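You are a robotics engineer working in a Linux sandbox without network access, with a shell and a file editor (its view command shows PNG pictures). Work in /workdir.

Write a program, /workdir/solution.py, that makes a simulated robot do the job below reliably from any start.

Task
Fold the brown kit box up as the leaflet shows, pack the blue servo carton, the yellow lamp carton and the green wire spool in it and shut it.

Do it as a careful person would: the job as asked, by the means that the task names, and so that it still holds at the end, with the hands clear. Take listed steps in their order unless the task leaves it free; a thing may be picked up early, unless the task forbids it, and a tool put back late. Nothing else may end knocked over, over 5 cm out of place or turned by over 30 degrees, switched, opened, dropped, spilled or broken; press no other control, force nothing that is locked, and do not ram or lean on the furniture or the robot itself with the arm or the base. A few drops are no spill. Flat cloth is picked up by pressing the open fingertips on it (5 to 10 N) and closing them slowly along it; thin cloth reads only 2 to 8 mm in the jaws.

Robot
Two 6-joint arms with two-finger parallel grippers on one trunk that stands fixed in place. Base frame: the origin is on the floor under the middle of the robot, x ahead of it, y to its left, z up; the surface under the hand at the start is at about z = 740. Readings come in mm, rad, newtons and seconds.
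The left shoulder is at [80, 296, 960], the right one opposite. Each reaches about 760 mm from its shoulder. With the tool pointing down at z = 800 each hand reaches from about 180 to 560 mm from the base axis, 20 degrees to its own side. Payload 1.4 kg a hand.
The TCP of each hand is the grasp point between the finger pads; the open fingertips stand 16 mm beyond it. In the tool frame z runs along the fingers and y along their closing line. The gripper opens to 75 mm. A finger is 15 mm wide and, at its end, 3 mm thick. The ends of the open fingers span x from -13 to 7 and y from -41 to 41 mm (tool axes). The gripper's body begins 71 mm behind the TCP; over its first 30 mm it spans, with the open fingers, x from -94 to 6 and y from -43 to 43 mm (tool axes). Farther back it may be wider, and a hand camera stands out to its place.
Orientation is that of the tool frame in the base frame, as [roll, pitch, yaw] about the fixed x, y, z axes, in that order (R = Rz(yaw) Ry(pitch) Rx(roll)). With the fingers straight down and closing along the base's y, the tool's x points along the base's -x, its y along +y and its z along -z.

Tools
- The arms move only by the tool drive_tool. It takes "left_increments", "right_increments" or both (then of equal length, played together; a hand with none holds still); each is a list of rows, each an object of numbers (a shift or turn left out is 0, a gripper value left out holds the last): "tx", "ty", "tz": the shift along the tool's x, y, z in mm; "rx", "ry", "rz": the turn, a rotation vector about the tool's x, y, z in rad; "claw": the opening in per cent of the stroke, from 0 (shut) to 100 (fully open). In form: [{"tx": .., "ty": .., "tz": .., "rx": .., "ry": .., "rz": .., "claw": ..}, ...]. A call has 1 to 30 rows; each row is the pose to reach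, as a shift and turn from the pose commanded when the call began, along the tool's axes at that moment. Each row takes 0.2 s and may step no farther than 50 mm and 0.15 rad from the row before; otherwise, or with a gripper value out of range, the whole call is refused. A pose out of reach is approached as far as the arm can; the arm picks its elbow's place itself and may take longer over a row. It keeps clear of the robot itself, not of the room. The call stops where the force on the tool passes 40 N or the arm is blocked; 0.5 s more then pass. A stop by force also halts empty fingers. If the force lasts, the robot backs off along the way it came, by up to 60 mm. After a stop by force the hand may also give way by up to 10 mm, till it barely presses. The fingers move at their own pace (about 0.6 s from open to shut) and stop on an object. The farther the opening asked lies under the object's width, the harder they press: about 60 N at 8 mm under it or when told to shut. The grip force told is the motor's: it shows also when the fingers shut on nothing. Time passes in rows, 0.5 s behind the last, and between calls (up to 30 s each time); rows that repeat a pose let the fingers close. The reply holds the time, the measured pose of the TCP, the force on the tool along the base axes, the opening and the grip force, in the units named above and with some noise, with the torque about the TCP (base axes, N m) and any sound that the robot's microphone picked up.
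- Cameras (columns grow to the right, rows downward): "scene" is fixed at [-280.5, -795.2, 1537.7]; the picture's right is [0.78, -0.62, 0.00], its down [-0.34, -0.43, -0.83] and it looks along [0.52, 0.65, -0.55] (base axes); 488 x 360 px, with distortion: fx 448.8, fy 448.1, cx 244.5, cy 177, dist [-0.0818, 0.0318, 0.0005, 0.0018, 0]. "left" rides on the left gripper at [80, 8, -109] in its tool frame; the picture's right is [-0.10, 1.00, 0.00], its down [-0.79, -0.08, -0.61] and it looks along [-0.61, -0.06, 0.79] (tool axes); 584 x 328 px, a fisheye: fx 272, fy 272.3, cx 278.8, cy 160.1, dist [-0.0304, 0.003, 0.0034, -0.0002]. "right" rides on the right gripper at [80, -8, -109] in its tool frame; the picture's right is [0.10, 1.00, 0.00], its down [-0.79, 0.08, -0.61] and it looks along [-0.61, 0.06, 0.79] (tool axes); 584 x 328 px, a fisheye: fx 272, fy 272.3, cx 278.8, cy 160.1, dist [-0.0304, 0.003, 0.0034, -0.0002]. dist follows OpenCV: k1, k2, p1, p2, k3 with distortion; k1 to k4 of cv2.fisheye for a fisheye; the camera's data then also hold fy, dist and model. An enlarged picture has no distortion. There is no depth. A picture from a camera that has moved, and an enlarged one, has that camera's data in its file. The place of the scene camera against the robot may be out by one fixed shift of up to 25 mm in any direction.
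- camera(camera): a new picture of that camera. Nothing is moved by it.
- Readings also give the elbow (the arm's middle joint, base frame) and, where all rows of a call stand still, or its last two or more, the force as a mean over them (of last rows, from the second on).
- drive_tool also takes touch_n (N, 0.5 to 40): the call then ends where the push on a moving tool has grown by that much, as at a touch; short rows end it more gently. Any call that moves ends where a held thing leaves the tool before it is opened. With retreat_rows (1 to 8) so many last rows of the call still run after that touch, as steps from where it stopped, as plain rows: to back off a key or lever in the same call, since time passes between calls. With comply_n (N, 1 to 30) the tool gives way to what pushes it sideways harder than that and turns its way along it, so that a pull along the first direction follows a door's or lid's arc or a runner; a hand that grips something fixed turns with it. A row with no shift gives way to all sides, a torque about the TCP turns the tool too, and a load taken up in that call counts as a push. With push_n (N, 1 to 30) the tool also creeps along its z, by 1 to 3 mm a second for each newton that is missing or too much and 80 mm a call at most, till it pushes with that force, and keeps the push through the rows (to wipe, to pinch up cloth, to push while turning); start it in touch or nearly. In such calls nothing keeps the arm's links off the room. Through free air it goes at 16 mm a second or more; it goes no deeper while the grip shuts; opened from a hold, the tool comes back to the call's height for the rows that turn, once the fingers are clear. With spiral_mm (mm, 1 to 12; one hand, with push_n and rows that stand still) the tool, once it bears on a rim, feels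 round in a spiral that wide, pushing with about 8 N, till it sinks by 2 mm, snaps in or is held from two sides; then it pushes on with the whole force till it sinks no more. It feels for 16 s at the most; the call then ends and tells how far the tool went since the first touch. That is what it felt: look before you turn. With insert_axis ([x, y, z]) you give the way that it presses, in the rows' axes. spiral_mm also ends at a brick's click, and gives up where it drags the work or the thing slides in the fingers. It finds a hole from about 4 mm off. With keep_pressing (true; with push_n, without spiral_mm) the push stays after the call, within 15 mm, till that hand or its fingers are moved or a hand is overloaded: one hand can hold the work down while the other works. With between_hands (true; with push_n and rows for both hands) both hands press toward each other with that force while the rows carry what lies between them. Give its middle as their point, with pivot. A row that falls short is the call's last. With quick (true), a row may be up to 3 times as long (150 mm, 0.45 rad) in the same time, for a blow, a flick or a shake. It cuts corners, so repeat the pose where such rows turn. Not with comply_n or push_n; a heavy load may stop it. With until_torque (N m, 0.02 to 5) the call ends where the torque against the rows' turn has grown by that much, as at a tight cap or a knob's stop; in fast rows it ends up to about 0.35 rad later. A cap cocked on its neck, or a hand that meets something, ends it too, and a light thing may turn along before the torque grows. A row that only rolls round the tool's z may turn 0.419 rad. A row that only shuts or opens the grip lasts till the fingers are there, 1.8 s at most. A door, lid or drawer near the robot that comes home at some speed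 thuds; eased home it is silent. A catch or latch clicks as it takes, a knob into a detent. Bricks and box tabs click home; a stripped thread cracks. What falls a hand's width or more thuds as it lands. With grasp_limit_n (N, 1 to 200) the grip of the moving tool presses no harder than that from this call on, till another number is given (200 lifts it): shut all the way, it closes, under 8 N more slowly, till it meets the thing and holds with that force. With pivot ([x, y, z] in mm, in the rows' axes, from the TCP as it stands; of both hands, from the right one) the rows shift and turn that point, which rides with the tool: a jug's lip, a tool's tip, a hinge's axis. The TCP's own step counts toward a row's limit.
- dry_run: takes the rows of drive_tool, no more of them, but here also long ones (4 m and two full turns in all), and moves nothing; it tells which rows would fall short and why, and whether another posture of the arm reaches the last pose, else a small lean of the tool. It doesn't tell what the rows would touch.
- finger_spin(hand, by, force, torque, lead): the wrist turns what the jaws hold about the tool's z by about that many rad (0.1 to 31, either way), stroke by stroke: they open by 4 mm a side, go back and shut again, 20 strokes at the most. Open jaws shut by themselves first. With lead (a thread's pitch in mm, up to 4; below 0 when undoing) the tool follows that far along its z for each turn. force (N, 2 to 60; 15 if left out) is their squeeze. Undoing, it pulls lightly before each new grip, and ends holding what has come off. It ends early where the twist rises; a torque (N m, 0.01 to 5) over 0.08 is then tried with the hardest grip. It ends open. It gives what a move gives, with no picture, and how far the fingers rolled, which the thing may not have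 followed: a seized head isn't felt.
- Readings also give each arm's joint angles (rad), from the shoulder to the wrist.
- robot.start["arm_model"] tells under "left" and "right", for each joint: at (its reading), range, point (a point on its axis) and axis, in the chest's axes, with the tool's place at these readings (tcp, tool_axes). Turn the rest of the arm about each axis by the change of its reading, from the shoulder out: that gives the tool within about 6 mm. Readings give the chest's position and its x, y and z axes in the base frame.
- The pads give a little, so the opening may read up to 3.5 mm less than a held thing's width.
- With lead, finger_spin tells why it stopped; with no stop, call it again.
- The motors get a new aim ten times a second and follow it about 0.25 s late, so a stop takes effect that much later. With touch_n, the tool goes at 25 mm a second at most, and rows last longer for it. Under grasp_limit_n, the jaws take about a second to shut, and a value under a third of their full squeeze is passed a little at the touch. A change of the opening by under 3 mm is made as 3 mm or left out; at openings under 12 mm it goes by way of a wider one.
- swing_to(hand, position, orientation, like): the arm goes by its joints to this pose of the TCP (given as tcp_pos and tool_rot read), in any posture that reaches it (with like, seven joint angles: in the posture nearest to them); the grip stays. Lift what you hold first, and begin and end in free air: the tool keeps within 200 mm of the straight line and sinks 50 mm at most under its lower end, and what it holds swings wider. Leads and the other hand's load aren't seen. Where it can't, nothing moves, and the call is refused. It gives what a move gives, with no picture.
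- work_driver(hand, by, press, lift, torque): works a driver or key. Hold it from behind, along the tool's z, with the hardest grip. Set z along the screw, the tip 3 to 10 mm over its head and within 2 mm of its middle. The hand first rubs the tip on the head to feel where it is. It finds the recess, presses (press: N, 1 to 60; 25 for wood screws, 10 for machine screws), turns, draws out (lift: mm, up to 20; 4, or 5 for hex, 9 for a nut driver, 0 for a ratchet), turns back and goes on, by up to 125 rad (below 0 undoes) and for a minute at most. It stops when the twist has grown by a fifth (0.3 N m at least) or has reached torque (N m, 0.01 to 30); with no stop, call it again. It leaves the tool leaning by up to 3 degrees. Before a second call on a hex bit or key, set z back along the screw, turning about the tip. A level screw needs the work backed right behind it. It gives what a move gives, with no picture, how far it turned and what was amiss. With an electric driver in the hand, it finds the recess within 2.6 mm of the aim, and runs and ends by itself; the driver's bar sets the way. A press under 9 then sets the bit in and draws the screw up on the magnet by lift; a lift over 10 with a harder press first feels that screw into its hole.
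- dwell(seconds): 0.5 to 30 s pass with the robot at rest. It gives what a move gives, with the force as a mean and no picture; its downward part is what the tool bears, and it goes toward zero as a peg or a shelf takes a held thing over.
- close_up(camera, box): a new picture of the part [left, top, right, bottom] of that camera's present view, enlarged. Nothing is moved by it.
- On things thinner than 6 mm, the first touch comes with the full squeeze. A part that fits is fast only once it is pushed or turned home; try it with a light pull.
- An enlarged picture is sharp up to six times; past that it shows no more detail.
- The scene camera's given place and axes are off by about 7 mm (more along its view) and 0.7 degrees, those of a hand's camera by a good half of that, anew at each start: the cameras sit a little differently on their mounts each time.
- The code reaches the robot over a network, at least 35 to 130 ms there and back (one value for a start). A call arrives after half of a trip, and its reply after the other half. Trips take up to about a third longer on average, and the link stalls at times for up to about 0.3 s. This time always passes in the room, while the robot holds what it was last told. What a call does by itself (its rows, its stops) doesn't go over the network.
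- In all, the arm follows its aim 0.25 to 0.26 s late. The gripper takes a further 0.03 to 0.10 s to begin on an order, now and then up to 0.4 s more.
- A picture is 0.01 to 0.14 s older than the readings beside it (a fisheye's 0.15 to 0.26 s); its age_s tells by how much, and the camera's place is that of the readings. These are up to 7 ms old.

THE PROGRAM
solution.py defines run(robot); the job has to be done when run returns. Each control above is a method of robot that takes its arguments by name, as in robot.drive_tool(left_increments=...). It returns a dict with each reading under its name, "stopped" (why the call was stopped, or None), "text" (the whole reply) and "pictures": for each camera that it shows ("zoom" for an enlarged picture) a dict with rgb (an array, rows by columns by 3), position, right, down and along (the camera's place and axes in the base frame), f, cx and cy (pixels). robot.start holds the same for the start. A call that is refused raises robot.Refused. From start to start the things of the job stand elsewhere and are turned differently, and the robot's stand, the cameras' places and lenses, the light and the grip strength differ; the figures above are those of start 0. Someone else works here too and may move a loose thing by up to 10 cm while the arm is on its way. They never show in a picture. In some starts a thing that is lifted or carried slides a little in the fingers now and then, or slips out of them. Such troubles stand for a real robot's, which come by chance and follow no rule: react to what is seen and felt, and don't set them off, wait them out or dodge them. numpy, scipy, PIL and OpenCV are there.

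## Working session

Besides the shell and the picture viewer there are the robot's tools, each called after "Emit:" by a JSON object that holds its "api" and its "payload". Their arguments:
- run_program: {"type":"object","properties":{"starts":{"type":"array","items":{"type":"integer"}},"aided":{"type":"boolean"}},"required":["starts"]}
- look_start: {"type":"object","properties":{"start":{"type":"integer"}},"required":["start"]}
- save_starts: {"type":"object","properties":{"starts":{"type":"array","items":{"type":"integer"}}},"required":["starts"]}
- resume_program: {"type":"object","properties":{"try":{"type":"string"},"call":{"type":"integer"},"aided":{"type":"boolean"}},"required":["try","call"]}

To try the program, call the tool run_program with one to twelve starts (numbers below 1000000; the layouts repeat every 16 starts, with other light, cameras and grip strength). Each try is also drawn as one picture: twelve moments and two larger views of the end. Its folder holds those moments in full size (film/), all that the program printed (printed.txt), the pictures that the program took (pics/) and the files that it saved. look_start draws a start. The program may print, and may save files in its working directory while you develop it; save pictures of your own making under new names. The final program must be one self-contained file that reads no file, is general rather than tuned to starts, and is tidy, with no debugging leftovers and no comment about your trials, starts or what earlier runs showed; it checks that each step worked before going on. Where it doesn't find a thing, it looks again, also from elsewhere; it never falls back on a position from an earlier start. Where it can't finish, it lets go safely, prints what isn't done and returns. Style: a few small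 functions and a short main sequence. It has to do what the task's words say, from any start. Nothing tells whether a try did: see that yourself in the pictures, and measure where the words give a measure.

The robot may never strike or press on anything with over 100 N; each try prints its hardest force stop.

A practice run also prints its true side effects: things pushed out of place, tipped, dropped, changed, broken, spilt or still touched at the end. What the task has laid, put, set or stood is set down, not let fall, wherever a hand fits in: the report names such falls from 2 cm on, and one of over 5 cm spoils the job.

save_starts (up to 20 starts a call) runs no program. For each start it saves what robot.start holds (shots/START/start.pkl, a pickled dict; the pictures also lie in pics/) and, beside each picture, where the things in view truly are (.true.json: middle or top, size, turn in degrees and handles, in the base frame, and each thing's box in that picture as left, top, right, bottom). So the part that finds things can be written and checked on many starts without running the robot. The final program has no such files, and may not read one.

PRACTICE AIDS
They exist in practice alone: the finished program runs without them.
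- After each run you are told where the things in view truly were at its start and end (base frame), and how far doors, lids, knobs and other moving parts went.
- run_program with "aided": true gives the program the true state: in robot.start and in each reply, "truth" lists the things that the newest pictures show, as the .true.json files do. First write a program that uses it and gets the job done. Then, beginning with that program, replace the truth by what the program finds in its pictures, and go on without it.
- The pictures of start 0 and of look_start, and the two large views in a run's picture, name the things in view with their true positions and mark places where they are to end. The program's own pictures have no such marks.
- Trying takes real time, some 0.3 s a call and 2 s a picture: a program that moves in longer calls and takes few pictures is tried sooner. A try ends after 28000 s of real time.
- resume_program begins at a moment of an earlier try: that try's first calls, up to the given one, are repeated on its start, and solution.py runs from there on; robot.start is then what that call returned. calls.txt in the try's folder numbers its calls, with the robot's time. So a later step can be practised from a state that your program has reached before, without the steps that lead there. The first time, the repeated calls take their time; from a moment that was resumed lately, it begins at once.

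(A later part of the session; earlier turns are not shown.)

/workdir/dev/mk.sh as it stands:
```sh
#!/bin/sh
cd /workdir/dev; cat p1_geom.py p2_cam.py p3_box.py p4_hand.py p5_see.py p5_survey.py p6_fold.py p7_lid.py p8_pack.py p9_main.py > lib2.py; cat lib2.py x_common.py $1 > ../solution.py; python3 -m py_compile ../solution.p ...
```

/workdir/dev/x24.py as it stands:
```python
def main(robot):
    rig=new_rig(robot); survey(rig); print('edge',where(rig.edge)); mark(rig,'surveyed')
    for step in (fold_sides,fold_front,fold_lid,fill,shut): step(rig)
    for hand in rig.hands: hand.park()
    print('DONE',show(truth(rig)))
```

```bash
cd /workdir/dev; cat p7_lid.py p8_pack.py p9_main.py x_common.py sim.py fake.py
```

```text
# ---------------------------------------------------------------- the lid

BACK = ("back wall", "lid", "lid flap")


def raise_lid(rig):
    """Slip the shut fingers under the flap and push the lid and the back wall up."""
    print('RAISE LID')
    along, tilt, lean, side = grid((-30, 0, 30), (46, 52, 58), np.arange(-40, 41, 5), (1, -1))
    turns = rot(X, -tilt) @ rot(Y, lean) @ rot(Z, 90 + 90 * side) @ DOWN
    tips = np.c_[low_corner(turns), 0 * side, 0 * side + TIP_Z]

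    def stages_for(box):
        stages = []
        for wall, lid, spot, under, force in ((0, 0, 212, -10, 0), (0, 0, 184, -7.5, 0), (5, 3, 172, 2, 0.3), (10, 14, 160, 4, 0.5), (12, 30, 135, 4, 0.7),
                                              (12, 43, 90, 4, 0.7), (12, 52, 45, 4, 0.7), (14, 52, 8, 4, 1), (32, 40, 6, 4, 3), (52, 34, 6, 4, 4),
                                              (72, 32, 6, 4, 4.5), (91, 32, 6, 4, 6)):
            bent = box.folded({"back wall": wall, "lid": lid})
            tip = apply(inv(box.pose) @ bent.frame("lid"), (spot, 0, -under))
            poses = box.pose @ frame(tip + np.multiply.outer(along, X), turns) @ frame(-tips)
            stages.append(Stage(bent, poses, 0, force * bent.frame("lid", lid * (spot > 20))[:3, 2]))
        return from_above(stages)

    work = Work(stages_for, ["table", *BACK], abs(lean) / 80 + abs(along) / 150 + abs(tilt - 55) / 40)
    hand, stages, _ = take_places(rig, work, holding(rig, (-50, -55), (50, 0)), STATIONS["back wall"])
    bend(hand, stages, 3)
    rig.reply = rig.robot.dwell(seconds=6)
    trace(hand, 'held')
    leave(hand, frame(rig.box.pose[:3, :3] @ (0, 130, 10)) @ hand.goal)
    review(hand, {"back wall": 43, "lid": 23})


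def lowering():
    """The work of the hand behind the lid: one finger pushes it over near its hinge, the other comes to rest on the back wall."""
    along, lean, side = grid((-30, 0, 30), np.arange(-30, 31, 5), (1, -1))

    def stages_for(box):
        wall, lid, stages = box.angles["back wall"], box.angles["lid"], []
        for angles, off, tilt, width, force in (((wall, lid), 45, 58, 10, 0), ((wall, lid), 12, 58, 10, 0), ((wall / 2 + 45, lid + 8), 0, 55, 20, 1.5),
                                                ((90, lid + 16), 0, 50, 36, 3.5), ((90, lid / 2 + 36), 0, 47, 38, 4.5),
                                                ((90, 52), 0, 45, 38, 5), ((90, 62), 0, 45, 38, 5.5)):
            bent = box.folded(dict(zip(BACK, angles)))
            turns = rot(X, -tilt) @ rot(Y, lean) @ rot(Z, 90 + 90 * side) @ DOWN
            tips = np.c_[low_corner(turns), side * (width / 2 + 1.5), 0 * side + TIP_Z]
            tip = apply(inv(box.pose) @ bent.frame("lid"), (30, 0, -CARD / 2)) + off * Y
            poses = box.pose @ frame(tip + np.multiply.outer(along, X), turns) @ frame(-tips)
            stages.append(Stage(bent, poses, width, force * bent.frame("lid")[:3, 2]))
        return stages

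    return Work(stages_for, BACK, abs(lean) / 60 + abs(along) / 150)


def tucking():
    """The work of the hand in front: it holds the front wall down, straddles the flap's crease, leads the flap in and presses the lid."""
    along, lean, side = grid((-30, 0, 30), np.arange(-35, 36, 5), (1, -1))

    def stages_for(box):
        flap = box.angles["lid flap"]

        def stage(state, tip, tilt, width, force=(0, 0, 0)):
            turns = rot(X, tilt) @ rot(Y, lean) @ rot(Z, 90 + 90 * side) @ DOWN
            tips = np.c_[low_corner(turns), -side * (width / 2 + 1), 0 * side + TIP_Z]
            return Stage(state, box.pose @ frame(np.add(tip, np.multiply.outer(along, X)), turns) @ frame(-tips), width, box.pose[:3, :3] @ force)

        def straddle(lid, angle, loose=0, tilt=None, down=1):
            bent = box.folded(dict(zip(BACK, (90, lid, angle))))
            panels = [inv(box.pose) @ bent.frame(name) for name in BACK[1:]]
            top, front = apply(panels[0], (131, 0, -CARD / 2)), apply(panels[1], (24, 0, -CARD / 2))
            _, y, z = top - front
            force = -0.11 * (angle - flap) * panels[0][:3, 0] * (tilt is None) - down * Z
            return stage(bent, top, np.degrees(np.arctan2(z, y)) if tilt is None else tilt, np.hypot(y, z) + loose, force)

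        closing, tucked, shut = (box.folded(dict(zip(BACK, angles))) for angles in ((90, 50), (90, 80, 95), (90, 90, 90)))
        return [stage(box, (0, -78, 121), 30, 0), stage(closing, (0, -78, 53), 30, 0, HOLD), stage(closing, (0, -110, 75), 30, 0),
                stage(closing, (0, -100, 170), 15, 10), stage(closing, (0, -10, 175), 5, 46), straddle(52, flap, 4, 5, 0), straddle(62, flap, 2, 5),
                straddle(65, flap + 14), straddle(67, flap / 2 + 60), straddle(69, 105), straddle(74, 105), straddle(80, 104),
                stage(tucked, (0, -70, 112), 30, 36), stage(tucked, (0, -50, 95), 10, 0), stage(tucked, (0, -50, 70), 10, 0, -2 * Z),
                stage(shut, (0, -50, 51), 10, 0, -3 * Z)]

    return Work(stages_for, [*FRONT, "lid", "lid flap"], abs(lean) / 70 + abs(along) / 150)


def shut_lid(rig):
    """Push the lid over till its wings are inside, tuck the flap in and press the lid home."""
    print('SHUT')
    hand, stages, tuck = take_places(rig, lowering(), tucking(), STATIONS["lid"])
    helper, behind = hand.other, rig.box.pose[:3, :3] @ (0, -2, -5)
    bend(hand, stages, 3)
    helper.drive(helper.plan(helper.goal) + [row for stage in tuck[:3] for row in helper.plan(stage.pose, stage.width)])
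    bend(helper, tuck[3:-4], 4, behind, 1)
    bend(helper, tuck[-4:], 8, behind, 1)
    rig.reply = rig.robot.dwell(seconds=4)
    trace(helper, 'pressed')
    hand.move(hand.goal, hand.goal @ frame(-60 * Z))
    helper.move(helper.goal, frame(70 * Z) @ helper.goal)
    rig.box = rig.box.folded({"back wall": 89, "lid flap": 88})
    review(helper, {"lid": 91})


# ---------------------------------------------------------------- the items

SLOTS = {"blue servo carton": (-38, 26), "yellow lamp carton": (38, 22), "green wire spool": (0, -30)}


def footprint(name):
    length, width, _ = ITEMS[name]
    return coloured_rims(name) * (1 / 0.83 if "spool" in name else 1, 1 / 0.83 if "spool" in name else 1, 1)


def leeway(rig, name, poses):
    """How far an item at these poses keeps from the box's walls and from where its wings and its flap come down."""
    x, y, _ = np.moveaxis(apply(inv(rig.box.pose) @ poses, footprint(name)), -1, 0)
    return np.minimum(83 - abs(x), np.minimum(y + 66, 77 - y)).min(-1)


def packed(rig, name):
    return name in ITEMS and leeway(rig, name, rig.things[name].pose) > 0


def look_for(hand, name):
    """Find an item from where the hand is, or else from elsewhere; True if the hand could stay."""
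    rig, views = hand.rig, [hand.view()]
    log_view(hand, views[0], None)
    note_item(rig, name, seek(rig, name, lambda views: find_item(rig, name, views[-1:]), views))
    return len(views) == 1


def grasps(rig, name):
    """Tool poses in an item's frame as the open jaws come to it and once they have squared it up, the turn that it makes, and the cost."""
    carton = "carton" in name
    skew, tilt, lean = rig.random.uniform(-1, 1, (3, 6000)) * [[32 if carton else 180], [46], [14 if carton else 6]]
    middle = frame(np.outer(10 + abs(tilt) / 15 + abs(lean) / 3, Z))
    square = frame(rotation=rot(Y, tilt) @ rot(Z, rig.random.choice((0, 180), len(tilt))) @ DOWN) @ frame((1, 0, -10))
    return middle @ frame(rotation=rot(Z, skew) @ rot(X, lean)) @ square, middle @ square, skew, abs(tilt) / 60 + abs(lean) / 25 + carton * abs(skew) / 40


def best_transfer(hand, name, spots, judge):
    """The merit, the grasp and the poses along the table by which a hand best takes an item to one of the spots."""
    rig, start, width = hand.rig, hand.rig.things[name].pose, ITEMS[name][1]
    taken, held, skew, cost = grasps(rig, name)
    picks = [Stage(rig.box, frame(height * Z) @ start @ taken, min(width + 26, 72)) for height in (70, 0)]
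    found, ease = hand.shortlist(picks, [name, "table", "base"], cost)
    if not len(found):
        return -np.inf, hand, None, None
    k = rig.random.integers(len(found), size=len(spots))
    n, turn = found[k], rig.random.uniform(-150, 150, len(spots))
    first = np.c_[np.tile(start[:2, 3], (len(n), 1)), yaw_of(start) + skew[n]]
    way = level(*np.moveaxis(np.linspace(first, np.c_[spots, first[:, 2] + turn], 7), -1, 0), start[2, 3])
    others = [block for other, block in rig.things.items() if other in ITEMS and other != name]
    crowded = (12 - distances(others, apply(way[-1], footprint(name))).min((-1, -2))).clip(0)
    cost = judge(way[-1]) + cost[n] + 1 - ease[k] + abs(turn) / 500 + np.where(crowded < 7, crowded / 10, np.inf)
    n, way, cost = n[cost < np.inf], way[:, cost < np.inf], cost[cost < np.inf]
    stages = [Stage(rig.box, frame(62 * Z) @ poses @ held[n], width) for poses in way] + [Stage(rig.box, way[-1] @ held[n], width + 14)]
    found, ease = hand.shortlist(stages, [name, "table", "base"], cost)
    return (ease[0] - cost[found[0]], hand, taken[n[found[0]]], way[:, found[0]] @ held[n[found[0]]]) if len(found) else (-np.inf, hand, None, None)


def transfer(rig, name, spots, judge):
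    """Pick an item up, carry it low and set it down at one of the spots; the judge gives their cost. False if no hand can."""
    merit, hand, grasp, way = max((best_transfer(hand, name, spots, judge) for hand in rig.hands), key=lambda option: option[0])
    print('TRANSFER', name, round(merit, 2), hand.side, grasp is not None and (grasp[:3, 2].round(2).tolist(), where(way[-1])))
    if grasp is None:
        return False
    planned, width = rig.things[name].pose, ITEMS[name][1]
    hand.other.park()
    hand.travel(frame(70 * Z) @ planned @ grasp, 75)
    stayed, seen = look_for(hand, name), rig.things[name].pose
    shift, turn = (seen - planned)[:3, 3], ((yaw_of(seen) - yaw_of(planned) + 90) % 180 - 90) * ("carton" in name)
    if not stayed or norm(shift) > 15 or abs(turn) > 12:
        return True
    grasp = frame(shift) @ planned @ level(0, 0, turn) @ grasp
    hand.drive(hand.plan(frame(40 * Z) @ grasp, min(width + 26, 72)) + hand.plan(grasp, step=10))
    hand.drive(linger(hand.plan(grasp, 0), 7), 20)
    trace(hand, f'grasped {TRUE.get(name)}')
    lifts = np.where(minimum_filter1d(hand.clearance(frame(28 * Z) @ way, width, rig.box, [name, "table"]), 3) > 40, 28, 62)
    if abs(hand.opening() - width) > 7 or not hand.move(frame(lifts[0] * Z) @ grasp, *frame(np.outer(lifts, Z)) @ way, grip=20):
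        hand.let_go()
        look_for(hand, name)
        return True
    hand.drive(hand.plan(frame(12 * Z) @ way[-1]) + linger(hand.plan(way[-1], step=5), 1), 20)
    trace(hand, f'set {TRUE.get(name)}')
    note_item(rig, name, level(*way[-1, :2, 3], yaw_of(way[-1] @ inv(way[0]) @ planned), planned[2, 3]))
    hand.drive(linger(hand.plan(way[-1], width + 14), 2) + hand.plan(frame(75 * Z) @ way[-1]) + hand.plan(hand.goal, 75))
    look_for(hand, name)
    return True


def set_on_table(rig, name, cost_of):
    """Set an item down on a free spot of the table."""
    def judge(poses):
        points = poses[:, :3, 3]
        blocks = [block for other, block in {**rig.things, **rig.box.blocks()}.items() if other not in (name, "table")]
        free = np.minimum(distances(blocks, points + 10 * Z).min(-1), rig.inland(points) + 15)
        return np.where(free > 65, cost_of(points[:, :2]) + (100 - free).clip(0) / 100, np.inf)

    if not transfer(rig, name, rig.random.uniform((220, -450), (650, 450), (6000, 2)), judge):
        raise Trouble(f"the {name} is out of reach")


def put_aside(rig, name, station):
    set_on_table(rig, name, lambda spots: (380 - np.minimum(norm(spots - station[:2], axis=1), norm(spots - rig.box.pose[:2, 3], axis=1))).clip(0) / 100)


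def pack(rig, name):
    """Put an item into its corner of the box; one that lies too far off for that is first fetched nearer."""
    def judge(poses):
        room = leeway(rig, name, poses)
        return np.where(room > 6, (12 - room).clip(0) / 15 + norm(poses[:, :2, 3] - slot[:2], axis=1) / 100, np.inf)

    slot = apply(rig.box.pose, (*SLOTS[name], 0))
    if not transfer(rig, name, slot[:2] + rig.random.normal(0, 14, (5000, 2)), judge):
        set_on_table(rig, name, lambda spots: abs(np.min([norm(spots - hand.chain.base, axis=1) for hand in rig.hands], 0) - 400) / 100)


# ---------------------------------------------------------------- the job

EARS = ("left back ear", "right front ear", "right back ear", "left front ear")


def until(rig, goal, done, move, tries):
    """Repeat a move till the goal is seen to be reached; after a trouble, let go and look at the box afresh."""
    troubles = 0
    for _ in range(tries):
        if done():
            return
        try:
            move()
        except (Trouble, rig.robot.Refused) as trouble:
            troubles += 1
            print('TROUBLE', trouble)
            if troubles > 2:
                raise Trouble(f"{goal} ({trouble})") from trouble
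            for hand in rig.hands:
                hand.let_go()
            rig.doubt = {name: max(doubt, 8) for name, doubt in rig.doubt.items()}
            inspect(rig.hands[troubles % 2])
    if not done():
        raise Trouble(goal)


def fold(rig, name, least, move, *how, tries=3):
    """Repeat a move till a crease stays folded by the least angle."""
    until(rig, f"folding the {name}", lambda: rig.box.angles[name] >= least, lambda: move(rig, *how), tries)


def fold_sides(rig):
    for name in sorted(SIDES, key=lambda name: rig.box.frame(name)[0, 3] + rig.box.frame(name)[1, 3] * -0.3):
        fold(rig, name, 25, pry, name, tries=8)
        fold(rig, name, 45, turn_up, name)
        fold(rig, name, 80, push, name, 147)
    mark(rig, 'sides')
    for name in EARS:
        fold(rig, name, 78, push, name, 160)
    mark(rig, 'ears')


def fold_front(rig):
    def folded(*names):
        return sum(rig.box.angles[name] for name in names)

    for name in SIDES:
        fold(rig, name, 82, push, name, 95)
    until(rig, "lifting the inner wall", lambda: folded(*FRONT) > 23, lambda: pry(rig, "inner wall"), 8)
    mark(rig, 'pried')
    until(rig, "locking the front wall", lambda: folded(*FRONT) > 250, lambda: roll_front(rig), 3)
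    mark(rig, 'front')


def fold_lid(rig):
    until(rig, "lifting the lid flap", lambda: sum(rig.box.angles[name] for name in BACK) > 26, lambda: pry(rig, "lid flap"), 8)
    fold(rig, "back wall", 33, raise_lid)
    mark(rig, 'raised')
    for name in ("right lid wing", "left lid wing"):
        fold(rig, name, 81, twist, name, 156)
    fold(rig, "lid flap", 50, twist, "lid flap", 115)
    mark(rig, 'wings')


def fill(rig):
    arrange(rig, lowering(), tucking(), STATIONS["lid"])
    for name in ITEMS:
        until(rig, f"packing the {name}", lambda: packed(rig, name), lambda: pack(rig, name), 7)
    mark(rig, 'packed')


def shut(rig):
    fold(rig, "lid", 82, shut_lid)

import pickle, time, os
np.set_printoptions(precision=1,suppress=True,linewidth=200)
LOG=[]; TRUE={}; TRACE=[]
def truth(rig):
    r=rig.reply
    for t in r.get('truth',[]):
        n=t['name'][14:] or 'base'
        if t['name'].startswith('brown kit box') and n in PANELS:
            if 'moves' in t: TRUE[n]=t['now']
            if n=='base': TRUE['pose']=frame([t['centre'][0],t['centre'][1],740],rot(Z,t['yaw']))
        elif t['name'] in ITEMS and 'centre' in t: TRUE[t['name']]=(t['centre'],t['yaw'],t['tilt'])
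    if 'pose' not in TRUE: return rig.box
    b=Box(TRUE['pose'],{k:v for k,v in TRUE.items() if k in PANELS})
    pts=[(apply(inv(b.pose)@b.frame(n),(BOUNDS[n][0]+BOUNDS[n][1])/2),t['centre']) for t in r.get('truth',[]) for n in [t['name'][14:]] if t['name'].startswith('brown kit box') and n in ('lid','lid flap','inner wall','front wall','back wall') and 'centre' in t]
    num=den=0
    for p,c in pts:
        d=apply(inv(b.pose),c); num+=p[0]*d[1]-p[1]*d[0]; den+=p[:2]@p[:2]
    b.pose=b.pose@frame(rotation=rot(Z,np.degrees(num/(den+100**2))))
    return b
SHORT={''.join(w[0] for w in k.split()):k for k in PANELS}
def show(b): return ' '.join(f'{s}{b.angles[k]:.0f}' for s,k in SHORT.items() if abs(b.angles[k])>2.5)
def where(T): return '(%.0f,%.0f,%.0f)'%(*T[:2,3],yaw_of(T)%360)
def rig_axes(h): return h.rig.box.pose[:3,:3]
def differ(a,b,least=2.5): return ' '.join(f'{s}{a.angles[k]:.0f}' for s,k in SHORT.items() if abs(a.angles[k]-b.angles[k])>least)
def trace(h,tag):
    r=h.rig.reply
    if 'truth' in r: print('     .',tag,f"w{h.opening():.0f}"*(h.opening()>1),(r['stopped'] or '')[:30],differ(truth(h.rig),h.rig.box))
def log_view(hand,view,fit):
    rig=hand.rig; t=truth(rig); pic=dict(view.picture); pic['rgb']=cv2.imencode('.jpg',pic['rgb'],[1,97])[1]
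    LOG.append(dict(side=hand.side,pic=pic,pose=hand.pose(),reading=hand.reading(),mount=hand.mount,grey=hand.grey,true=(t.pose,t.angles),prior=(rig.box.pose,rig.box.angles),doubt=dict(rig.doubt),clock=rig.reply['clock'],
        fit=fit and (fit.box.pose,fit.box.angles,fit.camera),balls=[h.chain.balls(h.pose(),h.opening()) for h in rig.hands]))
    bad=fit and fit.misses>1.5*fit.matches+4
    if fit: print(f'    see{len(LOG)-1} {hand.side[0]} t{rig.reply["clock"]:.0f} {sum(fit.matches)}/{sum(fit.misses)}',where(fit.box.pose),differ(fit.box,rig.box),'| true',where(t.pose),differ(t,fit.box,3.5),'| amiss'*any(bad),*[s for s,b in zip(SHORT,bad) if b])
    else: print(f'    see{len(LOG)-1} nothing')
def save_state(rig,name='state.pkl'):
    d={k:v for k,v in rig.__dict__.items() if k not in('robot','hands','box','reply')}; d['things']={k:tuple(v) for k,v in rig.things.items()}
    pickle.dump(([{k:v for k,v in h.__dict__.items() if k not in('rig','chain','nominal')} for h in rig.hands],(rig.box.pose,rig.box.angles),[h.chain.__dict__ for h in rig.hands],d,TRUE),open(name,'wb'))
def mark(rig,tag):
    rig.reply=rig.robot.dwell(seconds=.55); save_state(rig,tag+'.pkl'); print('MARK',tag,round(rig.reply['clock'],1),where(rig.box.pose),show(rig.box))
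def load_state(robot,path):
    ds,B,cs,d,T=pickle.load(open('/workdir/runs/'+path,'rb')); rig=Rig.__new__(Rig); rig.robot=robot; rig.hands=[]
    rig.reply=robot.dwell(seconds=.5)
    for e,c in zip(ds,cs):
        h=Hand.__new__(Hand); h.__dict__.update(e); h.rig=rig; h.chain=Chain.__new__(Chain); h.chain.__dict__.update(c); h.nominal=copy(h.chain); h.nominal.offsets=np.zeros(6); h.nominal.stand=np.eye(4); rig.hands.append(h)
    rig.__dict__.update(d); TRUE.update(T); rig.box=Box(*B); rig.things={k:Block(*v) for k,v in rig.things.items()}
    RIG[:]=[rig]; return rig
RIG=[]
def new_rig(robot):
    RIG[:]=[Rig(robot)]; return RIG[0]
def run(robot):
    try: main(Spy(robot))
    except Trouble as e: print('TROUBLE',e)
    finally:
        pickle.dump(LOG,open('log.pkl','wb'))
        if RIG: mark(RIG[0],'end')
class Spy:
    """prints what the robot says beyond its readings"""
    def __init__(s,robot): s.r=robot; s.start=robot.start; s.Refused=robot.Refused
    def __getattr__(s,name):
        f=getattr(s.r,name)
        def g(**k):
            r=f(**k)
            if name in('drive_tool','swing_to'):
                odd=[l for l in r['text'].split('\n') if l.strip() and not l.startswith(('clock','left_','right_','chest','truth','stops so far')) and 'joints allow' not in l]
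                if odd: print('  SAYS',r['clock'],' | '.join(odd)[:200])
            return r
        return g
_out=open('dev.txt','w',buffering=1) if '/workdir/dev' not in os.getcwd() else None
_print=print
def print(*a,**k): _print(*a,**k,file=_out)
"""kinematic dry run of the whole job on a layout"""
from top import *
import time,traceback
LEAF[4]=level(429,-334,215,740); LEAF[13]=level(296,-399,213,740)
def setup(i):
    rig=world(i); rig.edge=LEAF[i]@level(0,-388,90) if i!=13 else level(237,0,312,740); rig.robot.r['text']='click'
    for h in rig.hands: h.mount=h.mount
    return rig
def observe(hand): hand.rig.doubt=dict.fromkeys(CREASES,1.); return True
S.observe=observe; S.inspect=lambda h,*n:observe(h); S.look_for=lambda h,n:True; S.mark=lambda rig,tag:OUT.append(f'MARK {tag} t{rig.robot.t:.0f} cpu{time.process_time()-T0[0]:.0f}'); S.trace=lambda *a:None
op=Hand.opening
def opening(h):
    w=op(h)
    if w<1 and hasattr(h,'goal'):
        for n in ITEMS:
            if n in h.rig.things and norm(h.rig.things[n].pose[:3,3]-h.goal[:3,3])<35: return ITEMS[n][1]
    return w
Hand.opening=opening
OUT=[]; T0=[0]
S.print=lambda *a,**k:OUT.append(' '.join(map(str,a)))
def brief():
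    s=''
    for l in OUT:
        w=l.split()
        if w[0] in('PRY','PUSH','TURN','ROLL','RAISE','TWIST','SHUT'): s+=' '+w[0][:2]+''.join(x[0] for x in w[1:] if not x.isdigit())
        elif w[0]=='plan': s+=':'+('X' if w[2]=='-inf' else '%.1f%s'%(float(w[2]),w[3][0]))+('' if w[-1]=='None' else '>'+str([int(v) for v in eval(l.split('way ')[1])[-1]]).replace(' ',''))
        elif w[0]=='SLIDE': s+='~'
        elif w[0]=='TRANSFER': s+=f' T{w[1][0]}{w[4]}'
        elif w[0] in('TROUBLE','FAIL'): s+=' !'+l[:70]+'!'
        elif w[0]=='MARK' and w[1]=='end': s+=' '+l
    return s
if __name__=='__main__':
  for i in map(int,sys.argv[1:]):
    OUT.clear(); T0[0]=time.process_time(); rig=setup(i); ims=[]
    try:
        for step in (fold_sides,fold_front,fold_lid,fill,shut): step(rig); ims.append(drig(rig,i))
    except Trouble as e: OUT.append(f'FAIL {e}')
    except Exception: traceback.print_exc()
    S.mark(rig,'end'); open(f'sim_{i}.txt','w').write('\n'.join(OUT)); print(i,brief(),flush=True); pickle.dump(ims+[drig(rig,i)],open(f'sim_{i}.pkl','wb'))
"""kinematic stand-in for the robot: catches coding errors, refusals and reach problems"""
import sys,pickle,importlib.util,numpy as np
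from scipy.spatial.transform import Rotation
spec=importlib.util.spec_from_file_location('sol','/workdir/solution.py'); S=importlib.util.module_from_spec(spec); spec.loader.exec_module(S)
class Fake:
    class Refused(Exception): pass
    def __init__(s,i=2):
        s.start=pickle.load(open(f'/workdir/shots/{i}/start.pkl','rb')); s.r=dict(s.start); s.r['stopped']=None; s.r['text']=''; s.r.pop('truth',None); s.t=0; s.calls=0
        s.T={h:S.frame(s.r[h+'_tcp_pos'],Rotation.from_euler('xyz',s.r[h+'_tool_rot']).as_matrix()) for h in('left','right')}
        s.chain={h:S.Chain(s.start,h) for h in s.T}
    def rep(s,dt):
        s.t+=dt; s.calls+=1; s.r=dict(s.r,clock=s.t)
        for h,T in s.T.items(): s.r[h+'_tcp_pos']=T[:3,3].tolist(); s.r[h+'_tool_rot']=Rotation.from_matrix(T[:3,:3]).as_euler('xyz').tolist()
        return s.r
    def drive_tool(s,**k):
        for h in s.T:
            rows=k.get(h+'_increments')
            if rows:
                assert 1<=len(rows)<=30; last=np.eye(4); n=len(rows)
                for r in rows:
                    D=S.exp6(np.array([r[a] for a in('tx','ty','tz','rx','ry','rz')])); d=S.log6(np.linalg.inv(last)@D); last=D
                    assert np.linalg.norm(d[:3])<=50 and np.linalg.norm(d[3:])<=.15,d
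                    if s.chain[h].solve(s.T[h]@D)[1]<-.02: print('   !!LIMIT',h,s.chain[h].solve(s.T[h]@D))
                s.T[h]=s.T[h]@D; s.r[h+'_gripper_width']=r['claw']*.75
        return s.rep(.6+.2*n)
    def swing_to(s,hand,position,orientation): s.T[hand]=S.frame(position,Rotation.from_euler('xyz',orientation).as_matrix()); return s.rep(1.5)
    def dwell(s,seconds): return s.rep(seconds+.6)
    def camera(s,camera): return s.rep(.1)
    def close_up(s,camera,box): return {'pictures':{'zoom':s.start['pictures'][camera]}}
```

```bash
cd /workdir/dev; ./mk.sh x24.py; cat last.sh call.sh; cat top.py; cat sim_0.txt | tail -22
```

```text
#!/bin/sh
cd /workdir/runs; cat $(ls -d [0-9]* | tail -1)/printed.txt | cut -c1-${2:-170} | head -${1:-70}
#!/bin/sh
# call.sh RUN : call numbers of the marks
d=$(ls -d /workdir/runs/$1_*); grep MARK $d/printed.txt | while read a tag t; do echo $(basename $d) $tag $(awk -v t=$t '($2-t)^2<0.03{print $1}' $d/calls.txt | head -1); done
from fake import *
import layouts,cv2
globals().update({k:v for k,v in S.__dict__.items() if not k.startswith('__') and k!='print'})
LEAF=pickle.load(open('leaflets.pkl','rb'))
K=.36
def px(p): p=np.asarray(p); return np.stack([(560-p[...,1])*K,(900-p[...,0])*K],-1).round().astype(int)
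def canvas(tag):
    im=np.full((int(800*K),int(1120*K),3),255,'u1')
    for v in range(100,900,100): cv2.line(im,tuple(px((v,600)).tolist()),tuple(px((v,-600)).tolist()),(230,230,230))
    for v in range(-500,600,100): cv2.line(im,tuple(px((0,v)).tolist()),tuple(px((900,v)).tolist()),(230,230,230) if v else (180,180,180))
    cv2.rectangle(im,tuple(px((162,445)).tolist()),tuple(px((0,-445)).tolist()),(90,90,90),-1); cv2.rectangle(im,(0,0),(im.shape[1]-1,im.shape[0]-1),(0,0,0))
    cv2.putText(im,str(tag),(5,20),0,.6,(0,0,0),1); return im
def dbox(im,b,c=(30,90,160)):
    for n in PANELS: cv2.polylines(im,[px(apply(b.frame(n),OUTLINES[n]))],True,c)
def dblock(im,b,c):
    P=apply(b.pose,np.c_[(*grid(*zip(b.low,b.high)),)]); cv2.polylines(im,[cv2.convexHull(px(P))],True,c,2)
COL={'b':(255,0,0),'y':(0,200,230),'g':(0,160,0),'l':(120,120,120)}
def world(i):
    s=layouts.things(i); b=s['brown kit box']; rig=Rig(Fake(i)); rig.box=Box(level(*b['centre'][:2],b['yaw'],740))
    for n in ITEMS:
        if n in s: note_item(rig,n,level(*s[n]['centre'][:2],s[n]['yaw'],740))
    rig.things['leaflet']=Block(LEAF[i]@LEAFLET_LEAN,(-213,0,-100),(213,300,3)); return rig
def drig(rig,tag):
    im=canvas(tag); dbox(im,rig.box)
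    for n,b in rig.things.items():
        if n not in FURNITURE: dblock(im,b,COL[n[0]])
    return im
if __name__=='__main__':
    ims=[drig(world(i),i) for i in range(16)]
    cv2.imwrite('/workdir/v/a.png',np.vstack([np.hstack(ims[k:k+4]) for k in range(0,16,4)]))
MARK wings t717 cpu82
  plan (425,-30,128) -inf None way [[410.0, -20.0, 175.0]]
SLIDE [-15.  10.  47.] right side left 0.94
  plan (410,-20,175) 0.79 right way None
TRANSFER blue servo carton 0.35 left ([-0.24, -0.01, -0.97], '(432,-32,140)')
TRANSFER yellow lamp carton -0.0 left ([-0.32, 0.05, -0.94], '(367,-38,84)')
TRANSFER green wire spool -inf left False
TRANSFER green wire spool -0.44 left ([0.67, 0.21, -0.71], '(448,405,145)')
TRANSFER green wire spool -inf left False
TRANSFER green wire spool 0.86 left ([-0.03, -0.03, -1.0], '(435,430,208)')
TRANSFER green wire spool -inf left False
TRANSFER green wire spool 0.9 left ([-0.02, -0.01, -1.0], '(460,257,172)')
TRANSFER green wire spool -inf left False
TRANSFER green wire spool 0.91 left ([0.03, 0.02, -1.0], '(451,224,247)')
TRANSFER green wire spool -inf left False
TRANSFER green wire spool 0.92 left ([-0.01, -0.01, -1.0], '(453,340,148)')
TRANSFER green wire spool -inf left False
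TRANSFER green wire spool 0.91 left ([0.0, 0.02, -1.0], '(456,299,156)')
TRANSFER green wire spool -inf left False
TRANSFER green wire spool 0.9 left ([-0.01, -0.0, -1.0], '(460,360,273)')
FAIL packing the green wire spool
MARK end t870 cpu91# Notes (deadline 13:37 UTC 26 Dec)
```

Emit:
{"api": "run_program", "payload": {"starts": [2,3,10,6], "aided": true}}

```text
start 2: the program ran to its end; ended at 603 s after 273 calls; force stops 0; side effects: none; picture: runs/058_start2/film.png
truly, at the start (base frame, mm): brown kit box middle [414.0, -106.0, 741.0], turned -162.0 degrees; blue servo carton middle [397.0, 198.0, 751.0], turned -97.0 degrees; brown kit box inside top [414.0, -108.0, 743.0], turned -162.0 degrees; yellow lamp carton middle [583.0, 174.0, 750.0], turned 151.0 degrees; green wire spool middle [484.0, 276.0, 751.0], turned 77.0 degrees; brown kit box right front ear middle [271.0, -38.0, 741.0], turned to -0.0 degrees (shut 90.0, open 0.0); brown kit box right side middle [303.0, -141.0, 741.0], turned to 0.0 degrees (shut 90.0, open 0.0); brown kit box front wall middle [382.0, -5.0, 741.0], turned to -0.0 degrees (shut 90.0, open 0.0); brown kit box wall top middle [374.0, 21.0, 741.0], turned to -0.0 degrees (shut 90.0, open 0.0); brown kit box inner wall middle [366.0, 47.0, 741.0], turned to 0.0 degrees (shut 90.0, open 0.0); brown kit box right back ear middle [335.0, -241.0, 741.0], turned to 0.0 degrees (shut 90.0, open 0.0); brown kit box back wall middle [446.0, -207.0, 741.0], turned to -0.0 degrees (shut 90.0, open 0.0); brown kit box left front ear middle [492.0, 31.0, 741.0], turned to -0.0 degrees (shut 90.0, open 0.0); brown kit box left side middle [524.0, -71.0, 741.0], turned to 0.0 degrees (shut 90.0, open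 0.0); brown kit box right lid wing middle [376.0, -338.0, 741.0], turned to 0.0 degrees (shut 90.0, open 0.0); brown kit box left back ear middle [556.0, -172.0, 741.0], turned to 0.0 degrees (shut 90.0, open 0.0)
truly, at the end (base frame, mm): brown kit box middle [328.0, -58.0, 741.0], turned 169.0 degrees; blue servo carton middle [397.0, 198.0, 751.0], turned -97.0 degrees; brown kit box inside top [327.0, -60.0, 743.0], turned 169.0 degrees; yellow lamp carton middle [583.0, 174.0, 750.0], turned 151.0 degrees; green wire spool middle [484.0, 276.0, 751.0], turned 77.0 degrees; brown kit box left back ear middle [379.0, -161.0, 767.0], turned to 62.2 degrees (shut 90.0, open 0.0); brown kit box right side middle [235.0, -41.0, 766.0], turned to 84.0 degrees (shut 90.0, open 0.0); brown kit box left side middle [419.0, -76.0, 766.0], turned to 86.3 degrees (shut 90.0, open 0.0); brown kit box back wall middle [308.0, -162.0, 742.0], turned to 0.0 degrees (shut 90.0, open 0.0); brown kit box right back ear middle [211.0, -143.0, 765.0], turned to -9.4 degrees (shut 90.0, open 0.0); brown kit box front wall middle [348.0, 45.0, 742.0], turned to 0.2 degrees (shut 90.0, open 0.0); brown kit box left lid wing middle [392.0, -284.0, 742.0], turned to 0.1 degrees (shut 90.0, open 0.0); brown kit box right front ear middle [251.0, 65.0, 765.0], turned to -9.4 degrees (shut 90.0, open 0.0); brown kit box wall top middle [353.0, 72.0, 742.0], turned to -0.0 degrees (shut 90.0, open 0.0); brown kit box left front ear middle [445.0, 28.0, 765.0], turned to -12.2 degrees (shut 90.0, open 0.0); brown kit box lid middle [289.0, -261.0, 742.0], turned to -0.1 degrees (shut 90.0, open 0.0)
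truly, parts that move: brown kit box right front ear turns from 90 (shut) to 0 (open) degrees: -0 at the start, -24.2 to -0 on the way, -9.4 at the end; brown kit box right side turns from 90 (shut) to 0 (open) degrees: 0 at the start, 0 to 144.9 on the way, 84 at the end; brown kit box front wall turns from 90 (shut) to 0 (open) degrees: -0 at the start, -0 to 0.5 on the way, 0.2 at the end; brown kit box wall top turns from 90 (shut) to 0 (open) degrees: -0 at the start, -0 to -0 on the way, -0 at the end; brown kit box inner wall turns from 90 (shut) to 0 (open) degrees: 0 at the start, 0 to 0 on the way, -0 at the end; brown kit box right back ear turns from 90 (shut) to 0 (open) degrees: 0 at the start, -24.2 to 0 on the way, -9.4 at the end; brown kit box back wall turns from 90 (shut) to 0 (open) degrees: -0 at the start, -0.3 to 0.1 on the way, 0 at the end; brown kit box left front ear turns from 90 (shut) to 0 (open) degrees: -0 at the start, -27.9 to 0.3 on the way, -12.2 at the end

start 3: the program ran to its end; ended at 1028 s after 544 calls; force stops 0; side effects: none; picture: runs/058_start3/film.png
truly, at the start (base frame, mm): brown kit box middle [404.0, -113.0, 741.0], turned 167.0 degrees; blue servo carton middle [562.0, 172.0, 751.0], turned -151.0 degrees; brown kit box inside top [404.0, -115.0, 743.0], turned 167.0 degrees; yellow lamp carton middle [562.0, 286.0, 750.0], turned 54.0 degrees; green wire spool middle [420.0, 173.0, 751.0], turned -69.0 degrees; brown kit box right side middle [292.0, -87.0, 741.0], turned to 0.0 degrees (shut 90.0, open 0.0); brown kit box right front ear middle [317.0, 18.0, 741.0], turned to -0.0 degrees (shut 90.0, open 0.0); brown kit box front wall middle [429.0, -10.0, 741.0], turned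 to -0.0 degrees (shut 90.0, open 0.0); brown kit box right back ear middle [268.0, -189.0, 741.0], turned to 0.0 degrees (shut 90.0, open 0.0); brown kit box wall top middle [435.0, 16.0, 741.0], turned to -0.0 degrees (shut 90.0, open 0.0); brown kit box back wall middle [380.0, -216.0, 741.0], turned to -0.0 degrees (shut 90.0, open 0.0); brown kit box inner wall middle [441.0, 43.0, 741.0], turned to 0.0 degrees (shut 90.0, open 0.0); brown kit box left side middle [517.0, -140.0, 741.0], turned to 0.0 degrees (shut 90.0, open 0.0); brown kit box left front ear middle [542.0, -35.0, 741.0], turned to -0.0 degrees (shut 90.0, open 0.0); brown kit box right lid wing middle [254.0, -293.0, 741.0], turned to 0.0 degrees (shut 90.0, open 0.0); brown kit box left back ear middle [493.0, -242.0, 741.0], turned to 0.0 degrees (shut 90.0, open 0.0)
truly, at the end (base frame, mm): brown kit box middle [413.0, -41.0, 741.0], turned 172.0 degrees; blue servo carton middle [562.0, 172.0, 751.0], turned -151.0 degrees; brown kit box inside top [413.0, -43.0, 743.0], turned 172.0 degrees; yellow lamp carton middle [562.0, 286.0, 750.0], turned 54.0 degrees; green wire spool middle [420.0, 173.0, 751.0], turned -69.0 degrees; brown kit box right front ear middle [356.0, 45.0, 771.0], turned to 91.2 degrees (shut 90.0, open 0.0); brown kit box right side middle [317.0, -28.0, 765.0], turned to 77.1 degrees (shut 90.0, open 0.0); brown kit box inner wall middle [427.0, 57.0, 747.0], turned to 24.4 degrees (shut 90.0, open 0.0); brown kit box front wall middle [428.0, 63.0, 745.0], turned to 7.2 degrees (shut 90.0, open 0.0); brown kit box wall top middle [430.0, 84.0, 749.0], turned to 154.6 degrees (shut 90.0, open 0.0); brown kit box left front ear middle [492.0, 27.0, 772.0], turned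 to 89.1 degrees (shut 90.0, open 0.0); brown kit box right back ear middle [303.0, -132.0, 765.0], turned to 1.0 degrees (shut 90.0, open 0.0); brown kit box left side middle [509.0, -54.0, 765.0], turned to 76.8 degrees (shut 90.0, open 0.0); brown kit box back wall middle [398.0, -146.0, 742.0], turned to 0.1 degrees (shut 90.0, open 0.0); brown kit box left back ear middle [472.0, -132.0, 771.0], turned to 82.2 degrees (shut 90.0, open 0.0); brown kit box lid flap middle [371.0, -341.0, 742.0], turned to 0.0 degrees (shut 90.0, open 0.0)
truly, parts that move: brown kit box right side turns from 90 (shut) to 0 (open) degrees: 0 at the start, 0 to 144.1 on the way, 77.1 at the end; brown kit box right front ear turns from 90 (shut) to 0 (open) degrees: -0 at the start, -21.8 to 156.7 on the way, 91.2 at the end; brown kit box front wall turns from 90 (shut) to 0 (open) degrees: -0 at the start, -0.2 to 34.5 on the way, 7.2 at the end; brown kit box right back ear turns from 90 (shut) to 0 (open) degrees: 0 at the start, -21.8 to 1.2 on the way, 1 at the end; brown kit box wall top turns from 90 (shut) to 0 (open) degrees: -0 at the start, -0 to 157.5 on the way, 154.6 at the end; brown kit box back wall turns from 90 (shut) to 0 (open) degrees: -0 at the start, -0.5 to 0.3 on the way, 0.1 at the end; brown kit box inner wall turns from 90 (shut) to 0 (open) degrees: 0 at the start, -1.3 to 25.5 on the way, 24.4 at the end; brown kit box left side turns from 90 (shut) to 0 (open) degrees: 0 at the start, 0 to 146.1 on the way, 76.8 at the end

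start 10: the program ran to its end; ended at 1122 s after 619 calls; force stops 0; side effects: none; picture: runs/058_start10/film.png
truly, at the start (base frame, mm): brown kit box middle [427.0, -77.0, 741.0], turned 147.0 degrees; blue servo carton middle [511.0, 313.0, 751.0], turned -129.0 degrees; brown kit box inside top [426.0, -79.0, 743.0], turned 147.0 degrees; yellow lamp carton middle [604.0, 153.0, 750.0], turned 167.0 degrees; green wire spool middle [429.0, 167.0, 751.0], turned 92.0 degrees; brown kit box right back ear middle [273.0, -102.0, 741.0], turned to 0.0 degrees (shut 90.0, open 0.0); brown kit box right side middle [330.0, -14.0, 741.0], turned to 0.0 degrees (shut 90.0, open 0.0); brown kit box back wall middle [369.0, -166.0, 741.0], turned to -0.0 degrees (shut 90.0, open 0.0); brown kit box right lid wing middle [224.0, -194.0, 741.0], turned to 0.0 degrees (shut 90.0, open 0.0); brown kit box lid middle [314.0, -250.0, 741.0], turned to 0.0 degrees (shut 90.0, open 0.0); brown kit box right front ear middle [389.0, 76.0, 741.0], turned to -0.0 degrees (shut 90.0, open 0.0); brown kit box front wall middle [485.0, 11.0, 741.0], turned to -0.0 degrees (shut 90.0, open 0.0); brown kit box left back ear middle [466.0, -229.0, 741.0], turned to 0.0 degrees (shut 90.0, open 0.0); brown kit box left side middle [523.0, -141.0, 741.0], turned to 0.0 degrees (shut 90.0, open 0.0); brown kit box wall top middle [500.0, 34.0, 741.0], turned to -0.0 degrees (shut 90.0, open 0.0); brown kit box left lid wing middle [400.0, -310.0, 741.0], turned to 0.0 degrees (shut 90.0, open 0.0)
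truly, at the end (base frame, mm): brown kit box middle [402.0, -8.0, 741.0], turned -179.0 degrees; blue servo carton middle [511.0, 313.0, 751.0], turned -129.0 degrees; brown kit box inside top [402.0, -10.0, 743.0], turned -179.0 degrees; yellow lamp carton middle [604.0, 153.0, 750.0], turned 167.0 degrees; green wire spool middle [429.0, 167.0, 751.0], turned 92.0 degrees; brown kit box wall top middle [400.0, 70.0, 790.0], turned to 87.5 degrees (shut 90.0, open 0.0); brown kit box right front ear middle [337.0, 69.0, 766.0], turned to 89.6 degrees (shut 90.0, open 0.0); brown kit box inner wall middle [400.0, 67.0, 766.0], turned to 91.6 degrees (shut 90.0, open 0.0); brown kit box right side middle [310.0, -10.0, 766.0], turned to 89.6 degrees (shut 90.0, open 0.0); brown kit box front wall middle [400.0, 74.0, 766.0], turned to 89.4 degrees (shut 90.0, open 0.0); brown kit box right lid wing middle [299.0, -159.0, 823.0], turned to 0.2 degrees (shut 90.0, open 0.0); brown kit box right back ear middle [339.0, -86.0, 766.0], turned to 93.1 degrees (shut 90.0, open 0.0); brown kit box left side middle [493.0, -6.0, 766.0], turned to 89.1 degrees (shut 90.0, open 0.0); brown kit box lid flap middle [405.0, -169.0, 913.0], turned to 30.5 degrees (shut 90.0, open 0.0); brown kit box lid middle [405.0, -156.0, 820.0], turned to 71.4 degrees (shut 90.0, open 0.0); brown kit box back wall middle [404.0, -114.0, 743.0], turned to 4.6 degrees (shut 90.0, open 0.0)
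truly, parts that move: brown kit box right back ear turns from 90 (shut) to 0 (open) degrees: 0 at the start, -22 to 163 on the way, 93.1 at the end; brown kit box right side turns from 90 (shut) to 0 (open) degrees: 0 at the start, 0 to 144.1 on the way, 89.6 at the end; brown kit box back wall turns from 90 (shut) to 0 (open) degrees: -0 at the start, -0.9 to 18.6 on the way, 4.6 at the end; brown kit box right lid wing turns from 90 (shut) to 0 (open) degrees: 0 at the start, 0 to 0.3 on the way, 0.2 at the end; brown kit box lid turns from 90 (shut) to 0 (open) degrees: 0 at the start, -0.3 to 125.5 on the way, 71.4 at the end; brown kit box right front ear turns from 90 (shut) to 0 (open) degrees: -0 at the start, -22 to 156.9 on the way, 89.6 at the end; brown kit box front wall turns from 90 (shut) to 0 (open) degrees: -0 at the start, -0.1 to 91.5 on the way, 89.4 at the end; brown kit box left back ear turns from 90 (shut) to 0 (open) degrees: 0 at the start, -26 to 134.6 on the way, 81 at the end

start 6: the program ran to its end; ended at 152 s after 75 calls; force stops 0; side effects: none; picture: runs/058_start6/film.png
truly, at the start (base frame, mm): brown kit box middle [330.0, 0.0, 741.0], turned 154.0 degrees; blue servo carton middle [562.0, 170.0, 751.0], turned 124.0 degrees; brown kit box inside top [329.0, -1.0, 743.0], turned 154.0 degrees; yellow lamp carton middle [436.0, 298.0, 750.0], turned -97.0 degrees; green wire spool middle [446.0, 217.0, 751.0], turned -89.0 degrees; brown kit box right side middle [226.0, 51.0, 741.0], turned to 0.0 degrees (shut 90.0, open 0.0); brown kit box back wall middle [283.0, -95.0, 741.0], turned to -0.0 degrees (shut 90.0, open 0.0); brown kit box right back ear middle [180.0, -43.0, 741.0], turned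 to 0.0 degrees (shut 90.0, open 0.0); brown kit box front wall middle [377.0, 95.0, 741.0], turned to -0.0 degrees (shut 90.0, open 0.0); brown kit box right front ear middle [274.0, 148.0, 741.0], turned to -0.0 degrees (shut 90.0, open 0.0); brown kit box left side middle [434.0, -51.0, 741.0], turned to 0.0 degrees (shut 90.0, open 0.0); brown kit box lid middle [238.0, -185.0, 741.0], turned to 0.0 degrees (shut 90.0, open 0.0); brown kit box wall top middle [389.0, 119.0, 741.0], turned to -0.0 degrees (shut 90.0, open 0.0); brown kit box left back ear middle [387.0, -145.0, 741.0], turned to 0.0 degrees (shut 90.0, open 0.0); brown kit box right lid wing middle [143.0, -141.0, 741.0], turned to 0.0 degrees (shut 90.0, open 0.0); brown kit box inner wall middle [401.0, 144.0, 741.0], turned to 0.0 degrees (shut 90.0, open 0.0)
truly, at the end (base frame, mm): brown kit box middle [332.0, -2.0, 742.0], turned 153.0 degrees; blue servo carton middle [562.0, 170.0, 751.0], turned 124.0 degrees; brown kit box inside top [331.0, -3.0, 743.0], turned 153.0 degrees; yellow lamp carton middle [436.0, 298.0, 750.0], turned -97.0 degrees; green wire spool middle [446.0, 217.0, 751.0], turned -89.0 degrees; brown kit box back wall middle [284.0, -96.0, 742.0], turned to -0.0 degrees (shut 90.0, open 0.0); brown kit box right front ear middle [280.0, 145.0, 752.0], turned to 0.0 degrees (shut 90.0, open 0.0); brown kit box left side middle [435.0, -54.0, 742.0], turned to 0.0 degrees (shut 90.0, open 0.0); brown kit box front wall middle [380.0, 93.0, 742.0], turned to 0.1 degrees (shut 90.0, open 0.0); brown kit box left back ear middle [388.0, -148.0, 742.0], turned to 0.1 degrees (shut 90.0, open 0.0); brown kit box right side middle [231.0, 49.0, 752.0], turned to 25.7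 degrees (shut 90.0, open 0.0); brown kit box wall top middle [392.0, 117.0, 742.0], turned to -0.0 degrees (shut 90.0, open 0.0); brown kit box right back ear middle [184.0, -45.0, 752.0], turned to 0.1 degrees (shut 90.0, open 0.0); brown kit box inner wall middle [404.0, 141.0, 742.0], turned to -0.0 degrees (shut 90.0, open 0.0); brown kit box lid middle [239.0, -186.0, 741.0], turned to 0.0 degrees (shut 90.0, open 0.0); brown kit box left front ear middle [484.0, 42.0, 742.0], turned to 0.1 degrees (shut 90.0, open 0.0)
truly, parts that move: brown kit box right side turns from 90 (shut) to 0 (open) degrees: 0 at the start, 0 to 39.8 on the way, 25.7 at the end; brown kit box back wall turns from 90 (shut) to 0 (open) degrees: -0 at the start, -0 to 0.1 on the way, -0 at the end; brown kit box right back ear turns from 90 (shut) to 0 (open) degrees: 0 at the start, 0 to 0.1 on the way, 0.1 at the end; brown kit box front wall turns from 90 (shut) to 0 (open) degrees: -0 at the start, -0 to 0.1 on the way, 0.1 at the end; brown kit box right front ear turns from 90 (shut) to 0 (open) degrees: -0 at the start, -0 to -0 on the way, 0 at the end; brown kit box left side turns from 90 (shut) to 0 (open) degrees: 0 at the start, 0 to 0 on the way, 0 at the end; brown kit box lid turns from 90 (shut) to 0 (open) degrees: 0 at the start, -0.1 to 0 on the way, 0 at the end; brown kit box wall top turns from 90 (shut) to 0 (open) degrees: -0 at the start, -0 to -0 on the way, -0 at the end
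```

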